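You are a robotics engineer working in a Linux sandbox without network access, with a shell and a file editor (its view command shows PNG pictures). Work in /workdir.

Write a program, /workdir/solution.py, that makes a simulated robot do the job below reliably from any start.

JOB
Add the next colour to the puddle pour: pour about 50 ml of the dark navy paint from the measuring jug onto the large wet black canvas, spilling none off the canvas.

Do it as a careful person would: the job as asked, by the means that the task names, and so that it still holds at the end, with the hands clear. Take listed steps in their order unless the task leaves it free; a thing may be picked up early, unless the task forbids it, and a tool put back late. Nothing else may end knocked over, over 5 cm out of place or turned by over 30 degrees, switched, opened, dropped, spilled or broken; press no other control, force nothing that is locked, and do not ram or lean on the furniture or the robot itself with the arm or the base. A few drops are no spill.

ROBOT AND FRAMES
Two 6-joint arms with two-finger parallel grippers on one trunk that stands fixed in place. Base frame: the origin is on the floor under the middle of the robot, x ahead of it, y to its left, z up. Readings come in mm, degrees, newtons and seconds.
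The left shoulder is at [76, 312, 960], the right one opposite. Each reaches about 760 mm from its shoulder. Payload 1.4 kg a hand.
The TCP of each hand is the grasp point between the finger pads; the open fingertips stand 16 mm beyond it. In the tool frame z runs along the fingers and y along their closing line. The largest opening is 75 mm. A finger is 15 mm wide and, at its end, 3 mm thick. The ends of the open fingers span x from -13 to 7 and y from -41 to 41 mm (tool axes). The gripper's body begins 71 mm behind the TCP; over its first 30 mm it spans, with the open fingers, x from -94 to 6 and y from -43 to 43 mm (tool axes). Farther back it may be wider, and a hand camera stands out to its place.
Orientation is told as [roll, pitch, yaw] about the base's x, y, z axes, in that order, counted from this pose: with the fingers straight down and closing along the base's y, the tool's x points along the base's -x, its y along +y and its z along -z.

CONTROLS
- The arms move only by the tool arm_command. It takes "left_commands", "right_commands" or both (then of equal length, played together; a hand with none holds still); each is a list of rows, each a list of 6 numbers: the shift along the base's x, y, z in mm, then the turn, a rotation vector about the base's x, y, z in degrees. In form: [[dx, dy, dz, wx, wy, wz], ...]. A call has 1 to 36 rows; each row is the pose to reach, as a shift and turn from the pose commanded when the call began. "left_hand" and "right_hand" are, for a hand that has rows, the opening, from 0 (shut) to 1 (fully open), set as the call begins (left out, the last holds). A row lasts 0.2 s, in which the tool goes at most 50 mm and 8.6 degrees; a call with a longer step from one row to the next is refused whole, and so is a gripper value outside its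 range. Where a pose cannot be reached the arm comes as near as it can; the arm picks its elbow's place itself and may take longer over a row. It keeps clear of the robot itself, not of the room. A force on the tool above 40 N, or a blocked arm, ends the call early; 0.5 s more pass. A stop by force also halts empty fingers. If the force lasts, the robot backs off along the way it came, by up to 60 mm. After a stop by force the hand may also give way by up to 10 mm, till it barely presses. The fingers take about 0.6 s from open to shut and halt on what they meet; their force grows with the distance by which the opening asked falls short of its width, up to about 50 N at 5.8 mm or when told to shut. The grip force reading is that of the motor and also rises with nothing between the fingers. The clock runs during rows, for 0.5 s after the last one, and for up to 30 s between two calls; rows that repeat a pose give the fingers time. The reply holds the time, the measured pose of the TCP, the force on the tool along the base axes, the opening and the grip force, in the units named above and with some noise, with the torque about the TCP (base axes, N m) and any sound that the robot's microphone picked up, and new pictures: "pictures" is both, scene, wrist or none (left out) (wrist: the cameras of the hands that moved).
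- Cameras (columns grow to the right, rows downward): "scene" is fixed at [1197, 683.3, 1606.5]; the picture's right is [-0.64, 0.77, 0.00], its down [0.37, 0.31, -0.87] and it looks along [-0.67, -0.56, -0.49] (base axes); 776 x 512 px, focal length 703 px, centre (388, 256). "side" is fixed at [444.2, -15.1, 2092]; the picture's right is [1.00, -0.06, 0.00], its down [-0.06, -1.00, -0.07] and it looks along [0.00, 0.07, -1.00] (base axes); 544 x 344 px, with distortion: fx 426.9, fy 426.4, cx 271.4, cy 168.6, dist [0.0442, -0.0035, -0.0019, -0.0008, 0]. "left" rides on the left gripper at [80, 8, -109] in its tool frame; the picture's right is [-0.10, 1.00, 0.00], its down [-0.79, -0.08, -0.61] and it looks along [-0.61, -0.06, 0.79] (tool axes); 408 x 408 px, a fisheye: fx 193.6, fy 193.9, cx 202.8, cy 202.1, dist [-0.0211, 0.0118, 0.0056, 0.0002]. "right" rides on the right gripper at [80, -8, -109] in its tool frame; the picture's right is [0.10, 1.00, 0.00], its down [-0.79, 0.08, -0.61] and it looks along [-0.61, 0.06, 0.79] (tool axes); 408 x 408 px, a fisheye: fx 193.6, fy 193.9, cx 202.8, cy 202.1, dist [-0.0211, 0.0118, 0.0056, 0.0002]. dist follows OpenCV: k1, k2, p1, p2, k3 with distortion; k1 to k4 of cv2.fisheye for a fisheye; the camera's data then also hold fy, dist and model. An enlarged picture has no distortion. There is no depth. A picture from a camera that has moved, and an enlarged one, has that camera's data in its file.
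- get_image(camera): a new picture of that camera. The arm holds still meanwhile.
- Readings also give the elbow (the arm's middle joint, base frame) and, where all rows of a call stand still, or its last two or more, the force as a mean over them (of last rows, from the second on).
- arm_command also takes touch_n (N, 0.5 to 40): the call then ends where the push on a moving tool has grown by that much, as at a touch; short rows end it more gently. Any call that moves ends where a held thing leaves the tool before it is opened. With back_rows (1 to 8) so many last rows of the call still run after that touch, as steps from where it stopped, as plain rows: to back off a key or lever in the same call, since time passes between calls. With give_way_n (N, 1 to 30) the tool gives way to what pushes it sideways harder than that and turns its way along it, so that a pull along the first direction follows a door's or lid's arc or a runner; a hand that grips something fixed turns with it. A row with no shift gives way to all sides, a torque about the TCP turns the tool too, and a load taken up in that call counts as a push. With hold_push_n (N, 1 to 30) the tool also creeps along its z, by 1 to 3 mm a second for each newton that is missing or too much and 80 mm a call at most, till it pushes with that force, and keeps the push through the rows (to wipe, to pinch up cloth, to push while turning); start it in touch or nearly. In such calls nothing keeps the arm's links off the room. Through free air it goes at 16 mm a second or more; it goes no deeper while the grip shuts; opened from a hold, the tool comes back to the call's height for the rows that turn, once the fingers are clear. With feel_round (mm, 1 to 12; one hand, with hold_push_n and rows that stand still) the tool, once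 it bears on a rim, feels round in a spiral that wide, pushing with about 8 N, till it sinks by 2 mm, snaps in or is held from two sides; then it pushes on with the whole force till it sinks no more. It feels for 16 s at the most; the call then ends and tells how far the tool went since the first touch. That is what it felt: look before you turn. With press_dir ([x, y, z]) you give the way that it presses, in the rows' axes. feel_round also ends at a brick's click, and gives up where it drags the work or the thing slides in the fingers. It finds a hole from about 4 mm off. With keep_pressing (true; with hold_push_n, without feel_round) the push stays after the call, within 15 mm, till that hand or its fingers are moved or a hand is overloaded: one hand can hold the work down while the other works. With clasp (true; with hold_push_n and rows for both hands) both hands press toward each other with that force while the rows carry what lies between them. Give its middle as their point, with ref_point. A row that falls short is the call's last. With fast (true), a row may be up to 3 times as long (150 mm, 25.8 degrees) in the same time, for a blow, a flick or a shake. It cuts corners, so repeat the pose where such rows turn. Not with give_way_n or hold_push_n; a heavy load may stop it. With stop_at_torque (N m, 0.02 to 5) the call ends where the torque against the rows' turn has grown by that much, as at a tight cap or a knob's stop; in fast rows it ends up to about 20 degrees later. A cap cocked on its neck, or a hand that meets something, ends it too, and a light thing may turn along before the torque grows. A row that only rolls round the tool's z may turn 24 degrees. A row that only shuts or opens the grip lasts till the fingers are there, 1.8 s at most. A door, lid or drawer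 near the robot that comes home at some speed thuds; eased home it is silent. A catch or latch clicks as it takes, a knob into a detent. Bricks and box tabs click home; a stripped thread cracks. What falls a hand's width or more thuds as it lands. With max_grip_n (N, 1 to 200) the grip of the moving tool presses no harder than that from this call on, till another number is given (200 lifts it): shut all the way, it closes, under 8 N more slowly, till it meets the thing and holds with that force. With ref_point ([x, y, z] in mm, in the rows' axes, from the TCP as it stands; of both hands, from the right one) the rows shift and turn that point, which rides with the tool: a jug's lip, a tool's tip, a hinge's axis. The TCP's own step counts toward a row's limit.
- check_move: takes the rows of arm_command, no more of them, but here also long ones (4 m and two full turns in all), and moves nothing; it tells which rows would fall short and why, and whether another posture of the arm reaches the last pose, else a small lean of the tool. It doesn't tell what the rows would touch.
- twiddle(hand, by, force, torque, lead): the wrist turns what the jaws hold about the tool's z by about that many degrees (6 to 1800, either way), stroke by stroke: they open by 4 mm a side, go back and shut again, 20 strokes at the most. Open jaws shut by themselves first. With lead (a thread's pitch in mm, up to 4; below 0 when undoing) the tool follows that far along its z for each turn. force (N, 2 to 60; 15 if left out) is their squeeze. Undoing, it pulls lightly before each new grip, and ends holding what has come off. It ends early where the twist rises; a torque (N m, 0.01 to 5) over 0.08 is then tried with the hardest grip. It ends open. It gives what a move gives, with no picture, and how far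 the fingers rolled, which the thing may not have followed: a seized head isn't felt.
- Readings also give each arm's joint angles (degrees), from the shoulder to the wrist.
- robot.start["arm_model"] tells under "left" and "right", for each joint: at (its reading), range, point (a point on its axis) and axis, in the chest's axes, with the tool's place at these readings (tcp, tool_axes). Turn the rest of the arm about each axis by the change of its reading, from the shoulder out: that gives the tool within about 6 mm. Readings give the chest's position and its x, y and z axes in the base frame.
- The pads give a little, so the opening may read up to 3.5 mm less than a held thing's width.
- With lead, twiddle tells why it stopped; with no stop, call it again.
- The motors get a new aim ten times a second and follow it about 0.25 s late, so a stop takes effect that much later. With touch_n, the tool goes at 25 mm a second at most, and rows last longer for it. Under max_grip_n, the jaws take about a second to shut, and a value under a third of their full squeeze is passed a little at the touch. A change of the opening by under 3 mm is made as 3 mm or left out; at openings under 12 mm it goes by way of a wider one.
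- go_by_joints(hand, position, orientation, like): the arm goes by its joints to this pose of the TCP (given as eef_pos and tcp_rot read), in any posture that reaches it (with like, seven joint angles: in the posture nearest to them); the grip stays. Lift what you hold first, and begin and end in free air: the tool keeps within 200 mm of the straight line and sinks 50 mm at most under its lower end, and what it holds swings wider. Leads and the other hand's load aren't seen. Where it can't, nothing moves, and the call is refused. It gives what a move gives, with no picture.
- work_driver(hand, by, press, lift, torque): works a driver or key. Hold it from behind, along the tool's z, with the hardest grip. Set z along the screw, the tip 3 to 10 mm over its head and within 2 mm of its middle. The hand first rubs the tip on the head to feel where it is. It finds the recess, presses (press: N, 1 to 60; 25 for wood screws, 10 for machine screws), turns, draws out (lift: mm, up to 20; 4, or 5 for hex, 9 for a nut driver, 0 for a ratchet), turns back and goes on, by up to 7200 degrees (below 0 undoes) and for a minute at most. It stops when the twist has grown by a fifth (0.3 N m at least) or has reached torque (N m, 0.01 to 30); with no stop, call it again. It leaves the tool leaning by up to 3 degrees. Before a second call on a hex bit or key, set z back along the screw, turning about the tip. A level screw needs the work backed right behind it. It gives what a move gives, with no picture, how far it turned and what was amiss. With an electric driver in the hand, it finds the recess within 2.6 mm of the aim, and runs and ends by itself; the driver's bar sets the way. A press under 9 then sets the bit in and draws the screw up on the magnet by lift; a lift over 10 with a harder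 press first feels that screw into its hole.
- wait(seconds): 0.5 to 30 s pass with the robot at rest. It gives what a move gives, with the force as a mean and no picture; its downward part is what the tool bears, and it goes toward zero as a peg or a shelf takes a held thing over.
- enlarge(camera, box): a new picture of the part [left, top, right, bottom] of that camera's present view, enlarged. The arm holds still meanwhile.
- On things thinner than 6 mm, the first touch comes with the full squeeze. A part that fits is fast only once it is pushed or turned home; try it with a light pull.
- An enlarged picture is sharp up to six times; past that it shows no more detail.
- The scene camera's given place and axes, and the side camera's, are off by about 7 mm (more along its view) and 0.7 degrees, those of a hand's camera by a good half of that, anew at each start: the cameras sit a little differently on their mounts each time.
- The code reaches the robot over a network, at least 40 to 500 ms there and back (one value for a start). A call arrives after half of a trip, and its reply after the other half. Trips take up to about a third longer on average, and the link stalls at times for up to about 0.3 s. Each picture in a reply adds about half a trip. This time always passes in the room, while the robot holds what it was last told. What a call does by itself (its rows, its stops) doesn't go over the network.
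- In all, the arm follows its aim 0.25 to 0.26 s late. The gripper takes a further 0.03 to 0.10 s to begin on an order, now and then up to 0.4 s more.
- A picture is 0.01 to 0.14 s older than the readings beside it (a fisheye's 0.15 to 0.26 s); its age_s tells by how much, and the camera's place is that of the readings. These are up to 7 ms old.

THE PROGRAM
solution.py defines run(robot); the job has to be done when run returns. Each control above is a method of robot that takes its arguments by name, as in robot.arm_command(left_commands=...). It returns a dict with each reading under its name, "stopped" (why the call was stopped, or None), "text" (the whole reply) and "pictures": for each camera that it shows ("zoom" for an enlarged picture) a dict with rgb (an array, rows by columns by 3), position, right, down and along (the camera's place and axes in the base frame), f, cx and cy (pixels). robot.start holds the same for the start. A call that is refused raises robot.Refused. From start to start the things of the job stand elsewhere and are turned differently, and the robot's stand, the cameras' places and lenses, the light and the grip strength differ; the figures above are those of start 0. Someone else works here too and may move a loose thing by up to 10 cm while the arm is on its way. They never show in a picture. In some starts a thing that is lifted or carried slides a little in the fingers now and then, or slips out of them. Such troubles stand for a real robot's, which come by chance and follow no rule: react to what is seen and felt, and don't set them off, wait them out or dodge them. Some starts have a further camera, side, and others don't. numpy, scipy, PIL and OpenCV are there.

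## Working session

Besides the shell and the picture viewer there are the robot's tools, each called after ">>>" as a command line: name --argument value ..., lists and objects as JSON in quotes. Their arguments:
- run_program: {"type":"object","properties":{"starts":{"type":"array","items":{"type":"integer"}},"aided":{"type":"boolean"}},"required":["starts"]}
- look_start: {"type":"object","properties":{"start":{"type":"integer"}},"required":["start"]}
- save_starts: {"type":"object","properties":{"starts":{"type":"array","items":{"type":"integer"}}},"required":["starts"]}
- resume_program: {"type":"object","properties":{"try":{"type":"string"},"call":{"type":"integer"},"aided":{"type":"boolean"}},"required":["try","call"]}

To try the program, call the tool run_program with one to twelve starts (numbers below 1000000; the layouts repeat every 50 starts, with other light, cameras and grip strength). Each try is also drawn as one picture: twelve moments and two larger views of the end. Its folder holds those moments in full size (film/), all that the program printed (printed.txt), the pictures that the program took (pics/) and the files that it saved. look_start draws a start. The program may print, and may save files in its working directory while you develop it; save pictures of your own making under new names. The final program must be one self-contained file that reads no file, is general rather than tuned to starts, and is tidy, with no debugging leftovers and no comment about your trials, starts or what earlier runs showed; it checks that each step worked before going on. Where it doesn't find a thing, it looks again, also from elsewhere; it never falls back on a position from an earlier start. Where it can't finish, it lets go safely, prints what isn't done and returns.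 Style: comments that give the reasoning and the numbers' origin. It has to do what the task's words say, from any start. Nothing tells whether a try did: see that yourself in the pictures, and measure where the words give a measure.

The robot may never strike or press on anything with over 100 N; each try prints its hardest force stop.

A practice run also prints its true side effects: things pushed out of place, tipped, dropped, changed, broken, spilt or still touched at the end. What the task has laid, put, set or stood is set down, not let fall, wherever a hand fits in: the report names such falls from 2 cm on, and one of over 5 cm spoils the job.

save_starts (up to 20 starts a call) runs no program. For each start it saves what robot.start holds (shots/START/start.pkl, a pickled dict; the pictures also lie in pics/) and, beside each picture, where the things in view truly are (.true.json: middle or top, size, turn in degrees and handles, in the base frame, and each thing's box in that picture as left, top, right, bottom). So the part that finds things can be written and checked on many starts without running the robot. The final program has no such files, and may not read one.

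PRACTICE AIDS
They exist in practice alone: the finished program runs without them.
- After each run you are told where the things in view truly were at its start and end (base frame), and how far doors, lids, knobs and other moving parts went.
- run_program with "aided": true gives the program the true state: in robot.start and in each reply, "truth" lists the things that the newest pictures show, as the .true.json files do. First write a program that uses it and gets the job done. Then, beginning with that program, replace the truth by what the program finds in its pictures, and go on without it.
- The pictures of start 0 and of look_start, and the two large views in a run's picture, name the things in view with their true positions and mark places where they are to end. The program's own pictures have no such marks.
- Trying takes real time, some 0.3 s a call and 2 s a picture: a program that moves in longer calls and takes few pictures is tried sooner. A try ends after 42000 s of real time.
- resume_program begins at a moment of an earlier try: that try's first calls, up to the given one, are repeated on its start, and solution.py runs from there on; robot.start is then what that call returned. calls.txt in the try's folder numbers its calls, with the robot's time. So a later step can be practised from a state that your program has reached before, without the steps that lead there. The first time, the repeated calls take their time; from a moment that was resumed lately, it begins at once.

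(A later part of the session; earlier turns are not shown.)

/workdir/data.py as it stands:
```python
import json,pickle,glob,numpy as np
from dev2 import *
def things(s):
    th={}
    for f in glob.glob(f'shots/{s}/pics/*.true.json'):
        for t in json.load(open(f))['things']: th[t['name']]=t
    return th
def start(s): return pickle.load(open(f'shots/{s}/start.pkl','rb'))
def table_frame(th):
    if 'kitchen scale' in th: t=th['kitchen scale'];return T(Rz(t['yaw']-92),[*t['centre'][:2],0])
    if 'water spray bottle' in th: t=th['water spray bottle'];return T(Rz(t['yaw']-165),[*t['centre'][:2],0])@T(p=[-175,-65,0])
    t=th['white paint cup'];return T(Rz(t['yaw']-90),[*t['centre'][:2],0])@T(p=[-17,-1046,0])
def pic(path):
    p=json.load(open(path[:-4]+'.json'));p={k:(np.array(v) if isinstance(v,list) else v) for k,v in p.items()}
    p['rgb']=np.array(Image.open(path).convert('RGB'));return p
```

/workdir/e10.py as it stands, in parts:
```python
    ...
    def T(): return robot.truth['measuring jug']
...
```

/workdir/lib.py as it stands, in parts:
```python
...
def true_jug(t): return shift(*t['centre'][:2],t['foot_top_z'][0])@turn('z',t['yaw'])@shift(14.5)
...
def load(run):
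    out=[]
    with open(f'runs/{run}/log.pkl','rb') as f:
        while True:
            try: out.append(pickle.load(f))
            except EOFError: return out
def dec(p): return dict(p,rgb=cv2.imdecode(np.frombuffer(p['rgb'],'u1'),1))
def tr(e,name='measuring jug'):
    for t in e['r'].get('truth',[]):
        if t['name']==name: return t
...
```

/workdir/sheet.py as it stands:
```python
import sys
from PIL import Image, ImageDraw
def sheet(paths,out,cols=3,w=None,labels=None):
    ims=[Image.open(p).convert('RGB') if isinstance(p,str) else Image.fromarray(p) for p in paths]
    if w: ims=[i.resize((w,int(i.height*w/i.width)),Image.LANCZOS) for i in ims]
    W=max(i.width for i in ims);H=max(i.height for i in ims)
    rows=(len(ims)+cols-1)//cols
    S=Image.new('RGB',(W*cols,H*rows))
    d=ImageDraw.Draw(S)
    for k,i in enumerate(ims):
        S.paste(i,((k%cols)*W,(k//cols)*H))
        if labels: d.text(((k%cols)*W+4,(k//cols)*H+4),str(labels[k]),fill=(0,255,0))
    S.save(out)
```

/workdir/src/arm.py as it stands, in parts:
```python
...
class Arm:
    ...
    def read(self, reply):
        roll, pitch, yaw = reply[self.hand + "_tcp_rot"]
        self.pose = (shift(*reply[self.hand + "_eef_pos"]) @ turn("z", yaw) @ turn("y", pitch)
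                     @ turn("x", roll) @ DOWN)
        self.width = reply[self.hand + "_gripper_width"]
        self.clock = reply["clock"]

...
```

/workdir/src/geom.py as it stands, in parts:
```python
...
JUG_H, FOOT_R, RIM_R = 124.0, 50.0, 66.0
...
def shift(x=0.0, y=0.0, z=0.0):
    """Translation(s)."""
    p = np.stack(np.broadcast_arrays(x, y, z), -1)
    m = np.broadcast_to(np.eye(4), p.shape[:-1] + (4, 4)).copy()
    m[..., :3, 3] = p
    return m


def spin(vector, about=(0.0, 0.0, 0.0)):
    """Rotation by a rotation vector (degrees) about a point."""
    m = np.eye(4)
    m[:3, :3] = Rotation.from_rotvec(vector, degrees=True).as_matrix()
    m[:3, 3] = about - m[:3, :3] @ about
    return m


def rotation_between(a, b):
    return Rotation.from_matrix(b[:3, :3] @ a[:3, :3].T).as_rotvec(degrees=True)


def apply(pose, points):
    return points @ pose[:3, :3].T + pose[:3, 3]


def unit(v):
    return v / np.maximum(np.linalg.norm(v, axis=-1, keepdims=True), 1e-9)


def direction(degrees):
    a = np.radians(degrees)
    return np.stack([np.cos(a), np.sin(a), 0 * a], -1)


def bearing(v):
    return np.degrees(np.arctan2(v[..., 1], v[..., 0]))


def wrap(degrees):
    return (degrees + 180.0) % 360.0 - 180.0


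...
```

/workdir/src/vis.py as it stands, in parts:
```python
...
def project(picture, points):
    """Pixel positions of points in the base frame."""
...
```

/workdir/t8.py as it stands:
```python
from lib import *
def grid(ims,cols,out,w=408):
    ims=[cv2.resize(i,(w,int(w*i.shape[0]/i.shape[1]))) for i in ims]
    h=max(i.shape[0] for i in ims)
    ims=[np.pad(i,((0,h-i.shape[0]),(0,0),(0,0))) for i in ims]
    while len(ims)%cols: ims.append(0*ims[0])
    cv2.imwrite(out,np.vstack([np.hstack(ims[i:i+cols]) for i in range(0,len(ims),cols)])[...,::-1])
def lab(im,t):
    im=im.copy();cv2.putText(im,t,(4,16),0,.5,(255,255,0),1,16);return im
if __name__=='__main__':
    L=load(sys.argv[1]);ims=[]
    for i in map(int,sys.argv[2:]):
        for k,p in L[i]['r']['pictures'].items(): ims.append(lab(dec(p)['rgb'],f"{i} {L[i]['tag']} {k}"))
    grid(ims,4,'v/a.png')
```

View /workdir/v/a.png

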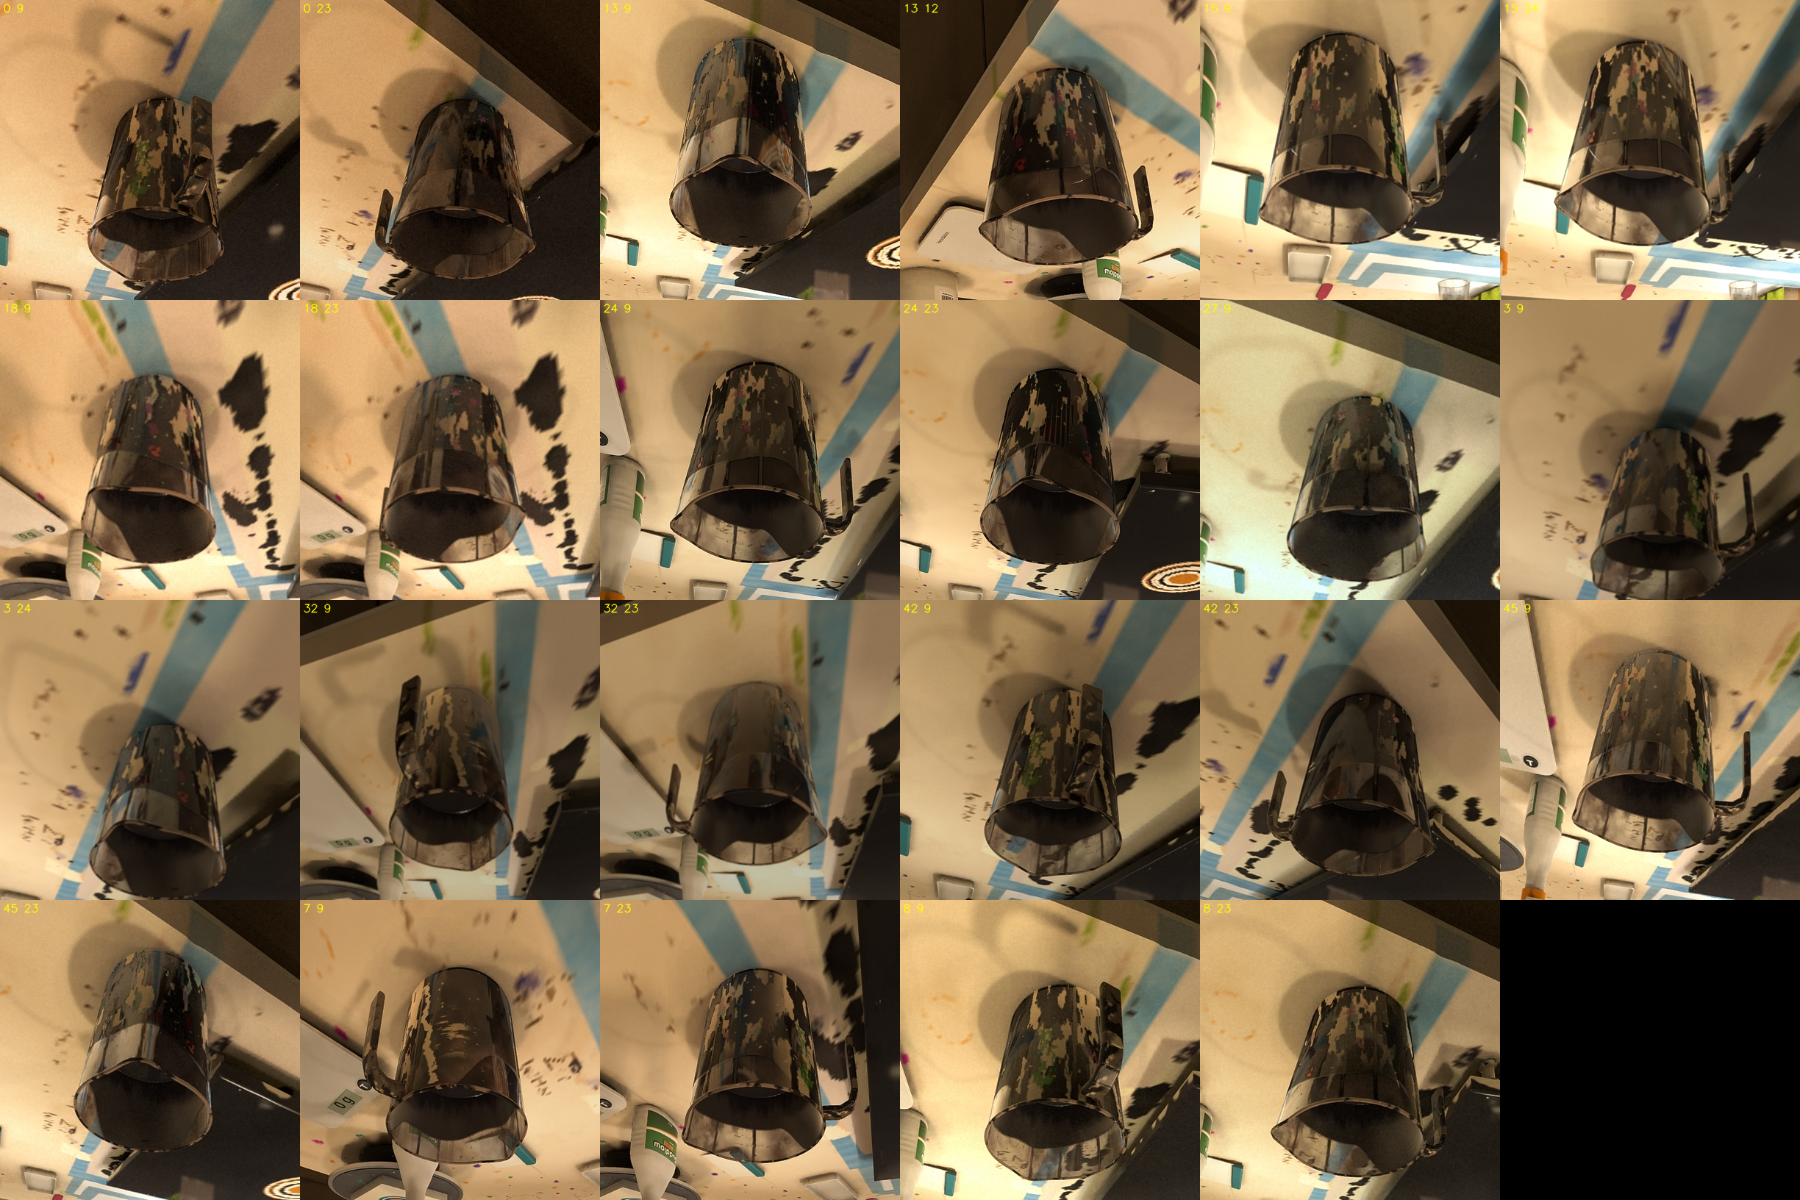

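```bash
cd /workdir; cp src/vis.py src/vis0.py; cat src/vis0.py > src/vis.py; cat >> src/vis.py <<'E'
def sample(image, uv):
    """The image's values at these pixels (the border's beyond it)."""
    flat = uv.reshape(-1, uv.shape[-2], 2).astype(np.float32)
    values = cv2.remap(image, flat, None, cv2.INTER_LINEAR, borderMode=cv2.BORDER_REPLICATE)
    return values.reshape(uv.shape[:-1] + image.shape[2:])


def in_view(picture, uv):
    return ((uv > 1) & (uv < np.array(picture["rgb"].shape[1::-1]) - 2)).all(-1)


class Edges:
    """A picture's edges, as the distance to the nearest one for each direction."""

    def __init__(self, picture):
        self.picture = picture
        # On a log scale an edge is as strong in dim light as in bright.
        grey = cv2.GaussianBlur(np.log(picture["rgb"].mean(2, dtype=np.float32) + 25), (0, 0), 0.9)
        gx, gy = (cv2.Sobel(grey, cv2.CV_32F, k, 1 - k) * 1000 for k in (1, 0))
        edge = cv2.Canny(gx.astype(np.int16), gy.astype(np.int16), 130, 260, L2gradient=True) > 0
        angle = np.degrees(np.arctan2(gy, gx))
        gaps = np.stack([cv2.distanceTransform(np.uint8(~edge | (np.abs(wrap(angle - a)) > 20)), cv2.DIST_L2, 3)
                         for a in range(0, 360, 15)])
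        self.gaps = np.concatenate([gaps, np.minimum(gaps[:12], gaps[12:])]).reshape(-1, grey.shape[1])

    def match(self, lines, tolerance, dark_left=False):
        """For each piece of the lines (..., points, 3): how near it lies to an edge, from
        0 to 1, and whether it is in view. tolerance is in mm at the thing."""
        uv = project(self.picture, lines)
        step, at = np.diff(uv, axis=-2), (uv[..., 1:, :] + uv[..., :-1, :]) / 2
        way = np.rint((bearing(step) + 90) / 15)
        seen = in_view(self.picture, at)
        at[..., 1] += (way % 24 if dark_left else 24 + way % 12) * len(self.picture["rgb"])
        away = np.linalg.norm(lines[..., :1, :] - self.picture["position"], axis=-1)
        pixels = np.maximum(tolerance * self.picture["f"] / away, 1.2)
        return seen / (1 + (sample(self.gaps, at) / pixels) ** 2), seen


def refine(score, pose, spread, about, tolerances, tries=150):
    """The pose near this one that scores best (cross-entropy search). spread: how
    far off it may be, in mm and degrees along and about its own axes."""
    random = np.random.default_rng(0)
    mean, shape = np.zeros(6), np.diag(np.square(spread) + 1e-9)

    def moved(steps):
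        m = shift(*(steps[:, :3] + about).T)
        m[:, :3, :3] = Rotation.from_rotvec(steps[:, 3:], degrees=True).as_matrix()
        return pose @ m @ shift(*-np.array(about))

    for tolerance in tolerances:
        steps = random.multivariate_normal(mean, shape, tries)
        best = steps[np.argsort(-score(moved(steps), tolerance))[:tries // 7]]
        shape = 0.35 * shape + 0.65 * (best - mean).T @ (best - mean) / len(best)
        mean = best.mean(0)
    found = moved(mean[None])
    return score(found, tolerances[-1])[0], found[0]


# ------------------------------------------------------------ seeing the jug
SH = dict(rim=65.0, rimz=122.0, bead=1.7, spout=10.0, spw=18.0, spp=1.5, dip=0.0, foot=50.0, footz=1.0, top=64.5,
          hr=93.0, ht=2.5, hw=10.0, hz0=58.0, hz1=108.0)


def jug_score(edges, poses, tolerance, round_only=False, lines=None):
    """How well the jug's outline at the poses lies on the picture's edges, from 0 to 1."""
    S = SH
    def placed(points):
        p = points @ poses[:, :3, :3].transpose(0, 2, 1) + poses[:, None, :3, 3]
        if lines is not None: lines.append(p[0])
        return p

    def wall(angle, z):
        return (S['foot'] + (S['top'] - S['foot']) * z / JUG_H)[..., None] * direction(angle) + z[..., None] * [0, 0, 1]

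    eye = np.einsum("ni,nij->nj", edges.picture["position"] - poses[:, :3, 3], poses[:, :3, :3])[:, None]
    # The wall's outline is where the line of sight grazes the cone.
    graze = np.degrees(np.arccos(np.clip(wall(0.0, eye[..., 2])[..., 0] / np.hypot(eye[..., 0], eye[..., 1]), -1, 1)))
    up = np.linspace(4, 104, 11)
    parts = [edges.match(placed(line), tolerance, True) for line in (
        wall(bearing(eye) - graze, up[::-1]), wall(bearing(eye) + graze * np.linspace(-.9, .9, 13), np.full(13, S['footz'])),
        wall(bearing(eye) + graze, up))]
    # The rim is a bead, drawn out to the spout: two edges.
    angles = np.linspace(-180, 180, 25) if round_only else np.r_[-180:-40:12, -40:40:5, 48:181:12]
    bump = 0 if round_only else np.exp(-np.abs(angles / S['spw']) ** S['spp'])[:, None]
    rim = (S['rim'] + S['spout'] * bump) * direction(angles) + (S['rimz'] - S['dip'] * bump) * np.array([0, 0, 1])
    across = S['bead'] * unit(np.cross(np.gradient(rim, axis=0), eye - rim))
    parts += [edges.match(placed(rim + side * across), tolerance) for side in (1, -1)]
    if not round_only:
        # The handle's hanging strip, unless the jug hides it.
        strip = np.array([-S['hr'], 0, 0]) + np.linspace(S['hz0'], S['hz1'], 9)[:, None] * [0, 0, 1]
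        sight = unit((eye - strip[4]) * [1, 1, 0])
        corner = np.sign(np.cross(sight, [0, 0, 1])) * [S['ht'], S['hw'], 0]
        free = (sight[..., 0] < 0) | (np.abs(sight[..., 1]) * S['hr'] > RIM_R)
        for side in (1, -1):
            near, seen = edges.match(placed(strip + side * corner), tolerance)
            parts.append((np.where(free, near, 0.5 * seen), seen))
    near, seen = (np.concatenate(p, 1) for p in zip(*parts))
    # What lies outside the picture neither speaks for a pose nor against it.
    return (near + 0.35 * ~seen).mean(1)


E
cat > vd.py <<'E'
from t8 import *
def items(pat,tag,name):
    out=[]
    for run in sorted(glob.glob('runs/'+pat)):
        L=load(run[5:]);last=None
        for i,e in enumerate(L):
            if e['name']=='note': continue
            last=tr(e) or last
            if e.get('tag')==tag and e['name']==name:
                for k,p in e['r']['pictures'].items():
                    if k not in('scene','side') or tag=='parked': out.append((f"{run[14:]} {i}",dec(p),true_jug(last)))
    return out
def draw(p,lines,t='',col=(0,255,0),k=1):
    im=cv2.resize(p['rgb'],None,fx=k,fy=k,interpolation=cv2.INTER_CUBIC)
    for l in lines: cv2.polylines(im,[np.int32(((project(p,l)+.5)*k-.5)*16)],False,col,1,16,4)
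    return lab(im,t)
def drawjug(E,J,t='',k=1):
    l=[];jug_score(E,J[None],1,lines=l);return draw(E.picture,l,t,k=k)
E
cat > t10.py <<'E'
from vd import *
ims=[];R=[]
for n,p,J in items('016*','A','enlarge'):
    t=time.time();E=Edges(p)
    g=np.stack(np.meshgrid(np.arange(-40,41,5),np.arange(-40,41,5),np.arange(-30,31,10)),-1).reshape(-1,3)
    P=shift(*g.T)@J;sc=jug_score(E,P,4);P=P[sc.argmax()]
    s,F=refine(lambda P,t:jug_score(E,P,t),P,[4,4,4,3,3,4],[0,0,80],np.geomspace(4,1,20))
    R.append((n,p,J,F))
    ims.append(drawjug(E,F,n+' %.2f'%s))
print(time.time()-t)
pickle.dump(R,open('v/fitA.pkl','wb'))
grid(ims[:12],4,'v/a.png')
E
python t10.py
```

```text
0.14859271049499512
```

View /workdir/v/a.png

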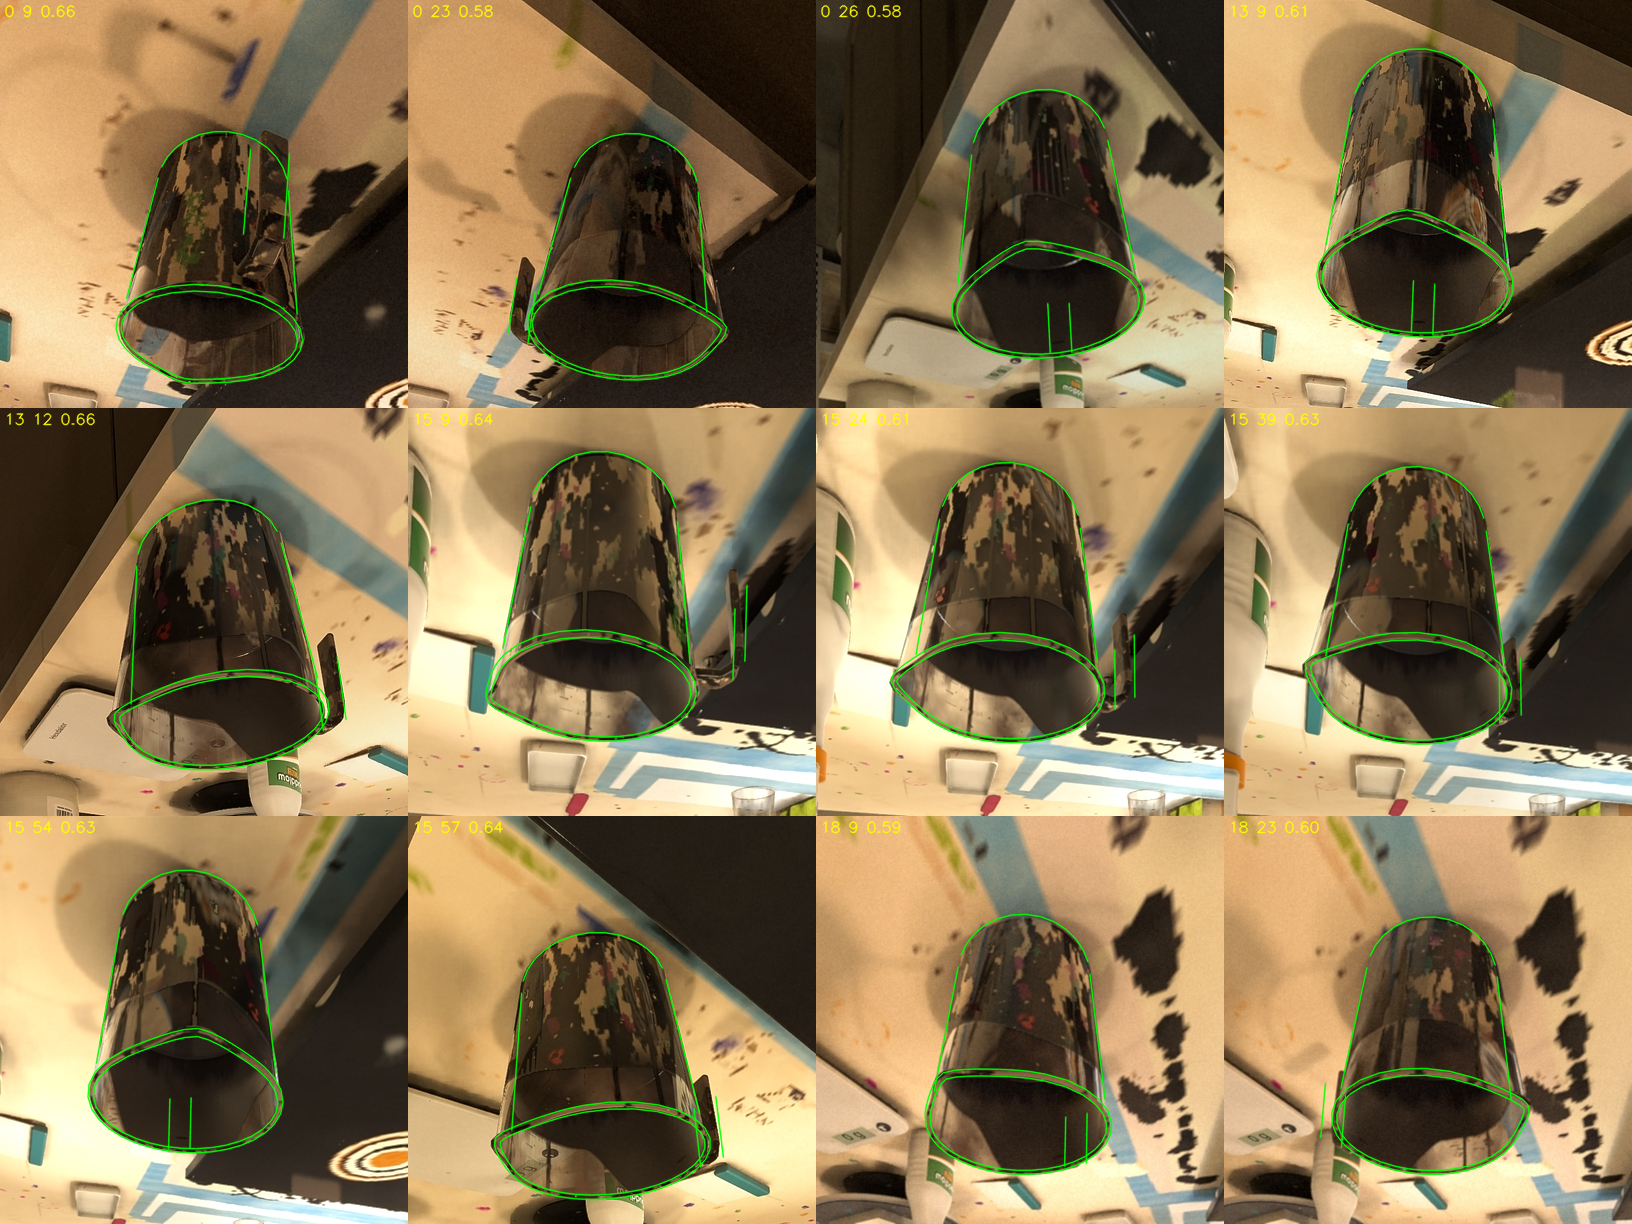

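```bash
cd /workdir; python - <<'E'
s=open('src/vis.py').read()
s=s.replace('''        return (S['foot'] + (S['top'] - S['foot']) * z / JUG_H)[..., None] * direction(angle) + z[..., None] * [0, 0, 1]
''','''        r = S['foot'] + (S['top'] - S['foot']) * z / JUG_H
        r = np.maximum(r, (r + S['ridge'] * (z / JUG_H) ** S['ridgep']) * np.cos(np.radians(angle)))
        return r[..., None] * direction(angle) + z[..., None] * [0, 0, 1]
''').replace("wall(0.0, eye[..., 2])[..., 0] /","(S['foot'] + (S['top'] - S['foot']) * eye[..., 2] / JUG_H) /").replace("hw=10.0,","hw=7.0, ridge=11.0, ridgep=2.0,")
open('src/vis.py','w').write(s)
E
cat > t11.py <<'E'
from vd import *
R=[]
for tag in 'AB':
  for n,p,J in items('016*',tag,'enlarge')[::1 if tag=='A' else 3]:
    E=Edges(p)
    g=np.stack(np.meshgrid(np.arange(-40,41,5),np.arange(-40,41,5),np.arange(-30,31,10)),-1).reshape(-1,3)
    P=shift(*g.T)@J;sc=jug_score(E,P,4);P=P[sc.argmax()]
    s,F=refine(lambda P,t:jug_score(E,P,t),P,[4,4,4,3,3,4],[0,0,80],np.geomspace(4,1,20))
    E.gaps=np.uint8(np.minimum(E.gaps*8,255))
    R.append([n,E,J,F,s])
import lib
_s=lib.sample
lib.sample=lambda im,uv:_s(im,uv)/8. if im.dtype==np.uint8 and im.ndim==2 else _s(im,uv)
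print(len(R),np.round([r[4] for r in R],2).tolist())
def total(): return np.mean([jug_score(r[1],r[3][None],1.2)[0] for r in R])
steps=dict(rimz=.5,bead=.15,spout=.5,spw=1.5,spp=.15,dip=.5,foot=.3,footz=.5,top=.4,hr=.7,ht=.4,hw=.5,ridge=1,ridgep=.3)
for it in range(14):
    for k,d in steps.items():
        v0=SH[k];c=[]
        for m in(-3,-1,0,1,3):
            SH[k]=v0+m*d;SH['rim']=66.5-SH['bead'];c.append((total(),SH[k]))
        SH[k]=max(c)[1];SH['rim']=66.5-SH['bead']
    for r in R: r[4],r[3]=refine(lambda P,t:jug_score(r[1],P,t),r[3],[1.5,1.5,1.5,1,1,2],[0,0,80],np.geomspace(2,1,12),100)
    if it%4==1: print('%.3f'%total(),{k:round(v,1) for k,v in SH.items()})
d=np.array([np.r_[apply(r[3],np.array([0,0,110.]))-apply(r[2],np.array([0,0,110.])),rotation_between(r[2],r[3])] for r in R]);print(d.mean(0),d.std(0))
grid([drawjug(r[1],r[3],r[0]+' %.2f'%r[4]) for r in R[-12:]],4,'v/a.png')
E
time python t11.py
```

```text
42 [0.7, 0.64, 0.58, 0.61, 0.66, 0.63, 0.6, 0.62, 0.63, 0.66, 0.59, 0.6, 0.59, 0.61, 0.62, 0.61, 0.44, 0.61, 0.57, 0.61, 0.62, 0.76, 0.65, 0.63, 0.63, 0.59, 0.64, 0.65, 0.63, 0.71, 0.61, 0.66, 0.66, 0.65, 0.58, 0.64, 0.63, 0.53, 0.55, 0.54, 0.58, 0.62]
0.705 {'rim': 65.1, 'rimz': 122.0, 'bead': 1.4, 'spout': 10.0, 'spw': 16.5, 'spp': 2.1, 'dip': 0.0, 'foot': 50.0, 'footz': 1.0, 'top': 65.3, 'hr': 93.0, 'ht': 2.5, 'hw': 7.0, 'ridge': 12.0, 'ridgep': 2.0, 'hz0': 58.0, 'hz1': 108.0}
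nan {'rim': 65.2, 'rimz': 122.0, 'bead': 1.3, 'spout': 10.0, 'spw': 15.0, 'spp': 2.2, 'dip': 0.0, 'foot': 50.0, 'footz': -0.5, 'top': 64.1, 'hr': 90.9, 'ht': 0.9, 'hw': 5.5, 'ridge': 9.0, 'ridgep': 0.2, 'hz0': 58.0, 'hz1': 108.0}
nan {'rim': 67.0, 'rimz': 116.0, 'bead': -0.5, 'spout': 4.0, 'spw': -3.0, 'spp': 0.4, 'dip': -6.0, 'foot': 46.4, 'footz': -6.5, 'top': 59.3, 'hr': 82.5, 'ht': -3.9, 'hw': -0.5, 'ridge': -3.0, 'ridgep': -3.4, 'hz0': 58.0, 'hz1': 108.0}
0.364 {'rim': 68.8, 'rimz': 110.0, 'bead': -2.3, 'spout': -2.0, 'spw': -21.0, 'spp': -1.4, 'dip': -12.0, 'foot': 42.8, 'footz': -12.5, 'top': 54.5, 'hr': 74.1, 'ht': -8.7, 'hw': -6.5, 'ridge': -15.0, 'ridgep': -7.0, 'hz0': 58.0, 'hz1': 108.0}
[  6.1   0.1 -15.2   0.1   0.7 -16. ] [15.6 19.  13.5  5.   5.   8.4]src/vis.py:110: RuntimeWarning: invalid value encountered in power
  r = np.maximum(r, (r + S['ridge'] * (z / JUG_H) ** S['ridgep']) * np.cos(np.radians(angle)))
src/vis.py:122: RuntimeWarning: divide by zero encountered in divide
  bump = 0 if round_only else np.exp(-np.abs(angles / S['spw']) ** S['spp'])[:, None]
src/vis.py:122: RuntimeWarning: invalid value encountered in divide
  bump = 0 if round_only else np.exp(-np.abs(angles / S['spw']) ** S['spp'])[:, None]
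src/vis.py:122: RuntimeWarning: divide by zero encountered in power
  bump = 0 if round_only else np.exp(-np.abs(angles / S['spw']) ** S['spp'])[:, None]
/workdir/vd.py:15: RuntimeWarning: invalid value encountered in cast
  for l in lines: cv2.polylines(im,[np.int32(((project(p,l)+.5)*k-.5)*16)],False,col,1,16,4)

real	0m44.080s
user	0m43.803s
sys	0m0.492s
```

View /workdir/v/a.png

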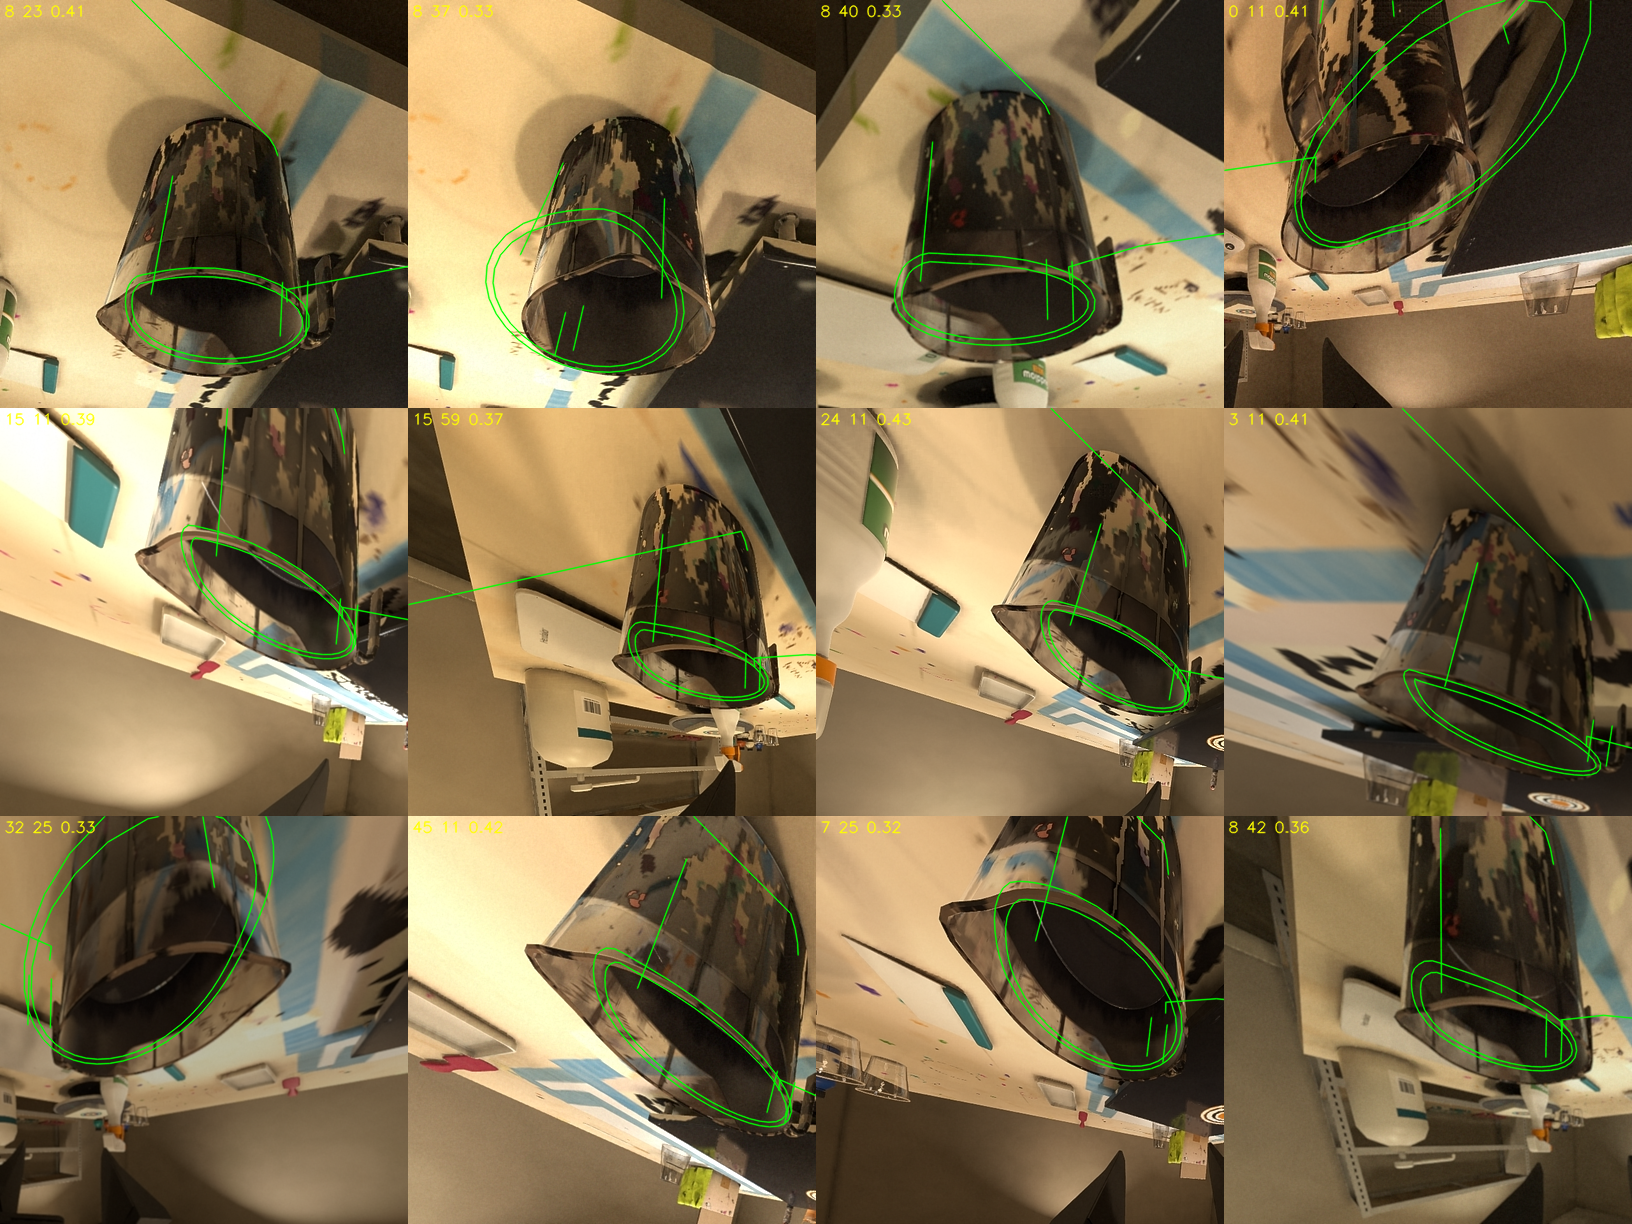

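```bash
cd /workdir; sed -i "s/footz=1.0/footz=0.0/; s/bead=1.7/bead=1.4/; s/spw=18.0, spp=1.5/spw=16.0, spp=2.0/" src/vis.py; cat > t11.py <<'E'
from vd import *
R=[]
for tag in 'AB':
  for n,p,J in items('016*',tag,'enlarge')[::1 if tag=='A' else 2]:
    E=Edges(p)
    g=np.stack(np.meshgrid(np.arange(-40,41,5),np.arange(-40,41,5),np.arange(-30,31,10)),-1).reshape(-1,3)
    P=shift(*g.T)@J;sc=jug_score(E,P,4);P=P[sc.argmax()]
    s,F=refine(lambda P,t:jug_score(E,P,t),P,[4,4,4,3,3,4],[0,0,80],np.geomspace(4,1,30))
    E.gaps=np.zeros((4,4),'f4')
    grey=cv2.GaussianBlur(np.log(p["rgb"].mean(2,dtype=np.float32)+25),(0,0),0.9)
    G=np.dstack([cv2.Sobel(grey,cv2.CV_32F,k,1-k) for k in(1,0)])
    if s>.56: R.append([n,E,J,F,s,G])
keys=['rimz','bead','spout','spw','spp','dip','foot','top','hr','ht','hw','ridge','ridgep']
def pts(r,F):
    l=[];jug_score(r[1],F[None],1,lines=l);uv=[project(r[1].picture,x) for x in l]
    return np.vstack([(u[1:]+u[:-1])/2 for u in uv]),unit(np.vstack([np.diff(u,axis=0) for u in uv]))@[[0,1],[-1,0]]
def mv(F,d): return F@shift(*d[:3])@spin(d[3:],np.array([0,0,80.]))
def setk(k,v): SH[k]=v;SH['rim']=66.5-SH['bead']
for it in range(25):
    A=np.zeros((len(keys),)*2);b=np.zeros(len(keys));keep=[];W=max(2,4-it*.15);res=[]
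    for r in R:
        at,nr=pts(r,r[3]);o=np.arange(-W,W+.01,.2)
        g=(sample(r[5],at[:,None]+o[:,None]*nr[:,None])*nr[:,None]).sum(-1);g[32:]=abs(g[32:])
        pk=(g[:,1:-1]>g[:,:-2])&(g[:,1:-1]>=g[:,2:])&(g[:,1:-1]>.15)
        v=pk*np.minimum(g[:,1:-1],.6)/(1+(o[1:-1]/1.2)**2);e=o[1:-1][v.argmax(1)];w=(v.max(1)>0)*in_view(r[1].picture,at)/(1+(e/1.2)**2)
        eye=apply(np.linalg.inv(r[3]),np.array(r[1].picture['position']));si=unit((eye-[-93,0,0])*[1,1,0])
        if not(si[0]<0 or abs(si[1])*93>70): w[-16:]=0
        Jp=np.stack([((pts(r,mv(r[3],d*.05))[0]-at)*nr).sum(1)/.05 for d in np.eye(6)],1);Js=[]
        for k in keys:
            v0=SH[k];setk(k,v0+.02);Js.append(((pts(r,r[3])[0]-at)*nr).sum(1)/.02);setk(k,v0)
        Js=np.stack(Js,1);H=np.linalg.inv(Jp.T*w@Jp+np.eye(6)*.1);C=Js.T*w@Jp
        A+=Js.T*w@Js-C@H@C.T;b+=Js.T*w@e-C@H@(Jp.T*w@e);keep.append((H,Jp.T*w@e,C));res.append(w.mean())
    ds=np.linalg.solve(A+np.eye(len(keys))*3,b)
    for k,d in zip(keys,ds): setk(k,SH[k]+d)
    for r,(H,g,C) in zip(R,keep): r[3]=mv(r[3],H@(g-C.T@ds))
    if it%8==0: print('%.3f'%np.mean(res),{k:round(float(v),1) for k,v in SH.items()})
d=np.array([np.r_[apply(r[3],np.array([0,0,110.]))-apply(r[2],np.array([0,0,110.])),rotation_between(r[2],r[3])] for r in R]);print(len(R),d.mean(0),d.std(0))
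d=np.array([np.linalg.norm(apply(r[3],np.array([0,0,110.]))-r[1].picture['position'])-np.linalg.norm(apply(r[2],np.array([0,0,110.]))-r[1].picture['position']) for r in R]);print('range err',d.mean(),d.std())
d=np.array([rotation_between(r[2],r[3])@r[1].picture['right'] for r in R]);print('pitch',d.mean(),d.std())
print(np.round([jug_score(Edges(r[1].picture),r[3][None],1)[0] for r in R],2).tolist())
grid([drawjug(r[1],r[3],r[0]) for r in R[-24::3]],4,'v/a.png')
E
time python t11.py
```

```text
0.646 {'rim': 65.2, 'rimz': 121.6, 'bead': 1.3, 'spout': 10.2, 'spw': 15.6, 'spp': 2.1, 'dip': 0.0, 'foot': 50.2, 'footz': 0.0, 'top': 64.7, 'hr': 92.8, 'ht': 2.4, 'hw': 7.1, 'ridge': 11.2, 'ridgep': 2.1, 'hz0': 58.0, 'hz1': 108.0}
0.671 {'rim': 65.2, 'rimz': 120.2, 'bead': 1.3, 'spout': 10.8, 'spw': 14.9, 'spp': 2.2, 'dip': -0.2, 'foot': 50.7, 'footz': 0.0, 'top': 65.1, 'hr': 92.0, 'ht': 2.1, 'hw': 7.2, 'ridge': 11.0, 'ridgep': 2.4, 'hz0': 58.0, 'hz1': 108.0}
0.680 {'rim': 65.2, 'rimz': 119.4, 'bead': 1.3, 'spout': 10.8, 'spw': 14.9, 'spp': 2.2, 'dip': -0.1, 'foot': 51.1, 'footz': 0.0, 'top': 65.4, 'hr': 90.8, 'ht': 1.9, 'hw': 7.3, 'ridge': 10.5, 'ridgep': 2.5, 'hz0': 58.0, 'hz1': 108.0}
0.684 {'rim': 65.2, 'rimz': 119.3, 'bead': 1.3, 'spout': 10.7, 'spw': 14.9, 'spp': 2.2, 'dip': -0.0, 'foot': 51.2, 'footz': 0.0, 'top': 65.3, 'hr': 90.6, 'ht': 1.9, 'hw': 7.6, 'ridge': 10.3, 'ridgep': 2.6, 'hz0': 58.0, 'hz1': 108.0}
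45 [-1.8 -0.7  7.7 -0.1  0.4 -0.7] [ 5.8  7.3 11.8  2.2  2.1  2.5]
range err -5.480045898756335 5.659838307876065
pitch 0.09951940128666786 2.004915211258881
[0.74, 0.69, 0.68, 0.7, 0.78, 0.73, 0.7, 0.69, 0.68, 0.75, 0.66, 0.57, 0.72, 0.71, 0.68, 0.7, 0.66, 0.57, 0.63, 0.73, 0.81, 0.71, 0.7, 0.73, 0.68, 0.75, 0.77, 0.78, 0.77, 0.68, 0.72, 0.7, 0.63, 0.71, 0.62, 0.71, 0.62, 0.62, 0.55, 0.62, 0.66, 0.62, 0.67, 0.66, 0.6]
real	0m28.037s
user	0m27.684s
sys	0m0.612s
```

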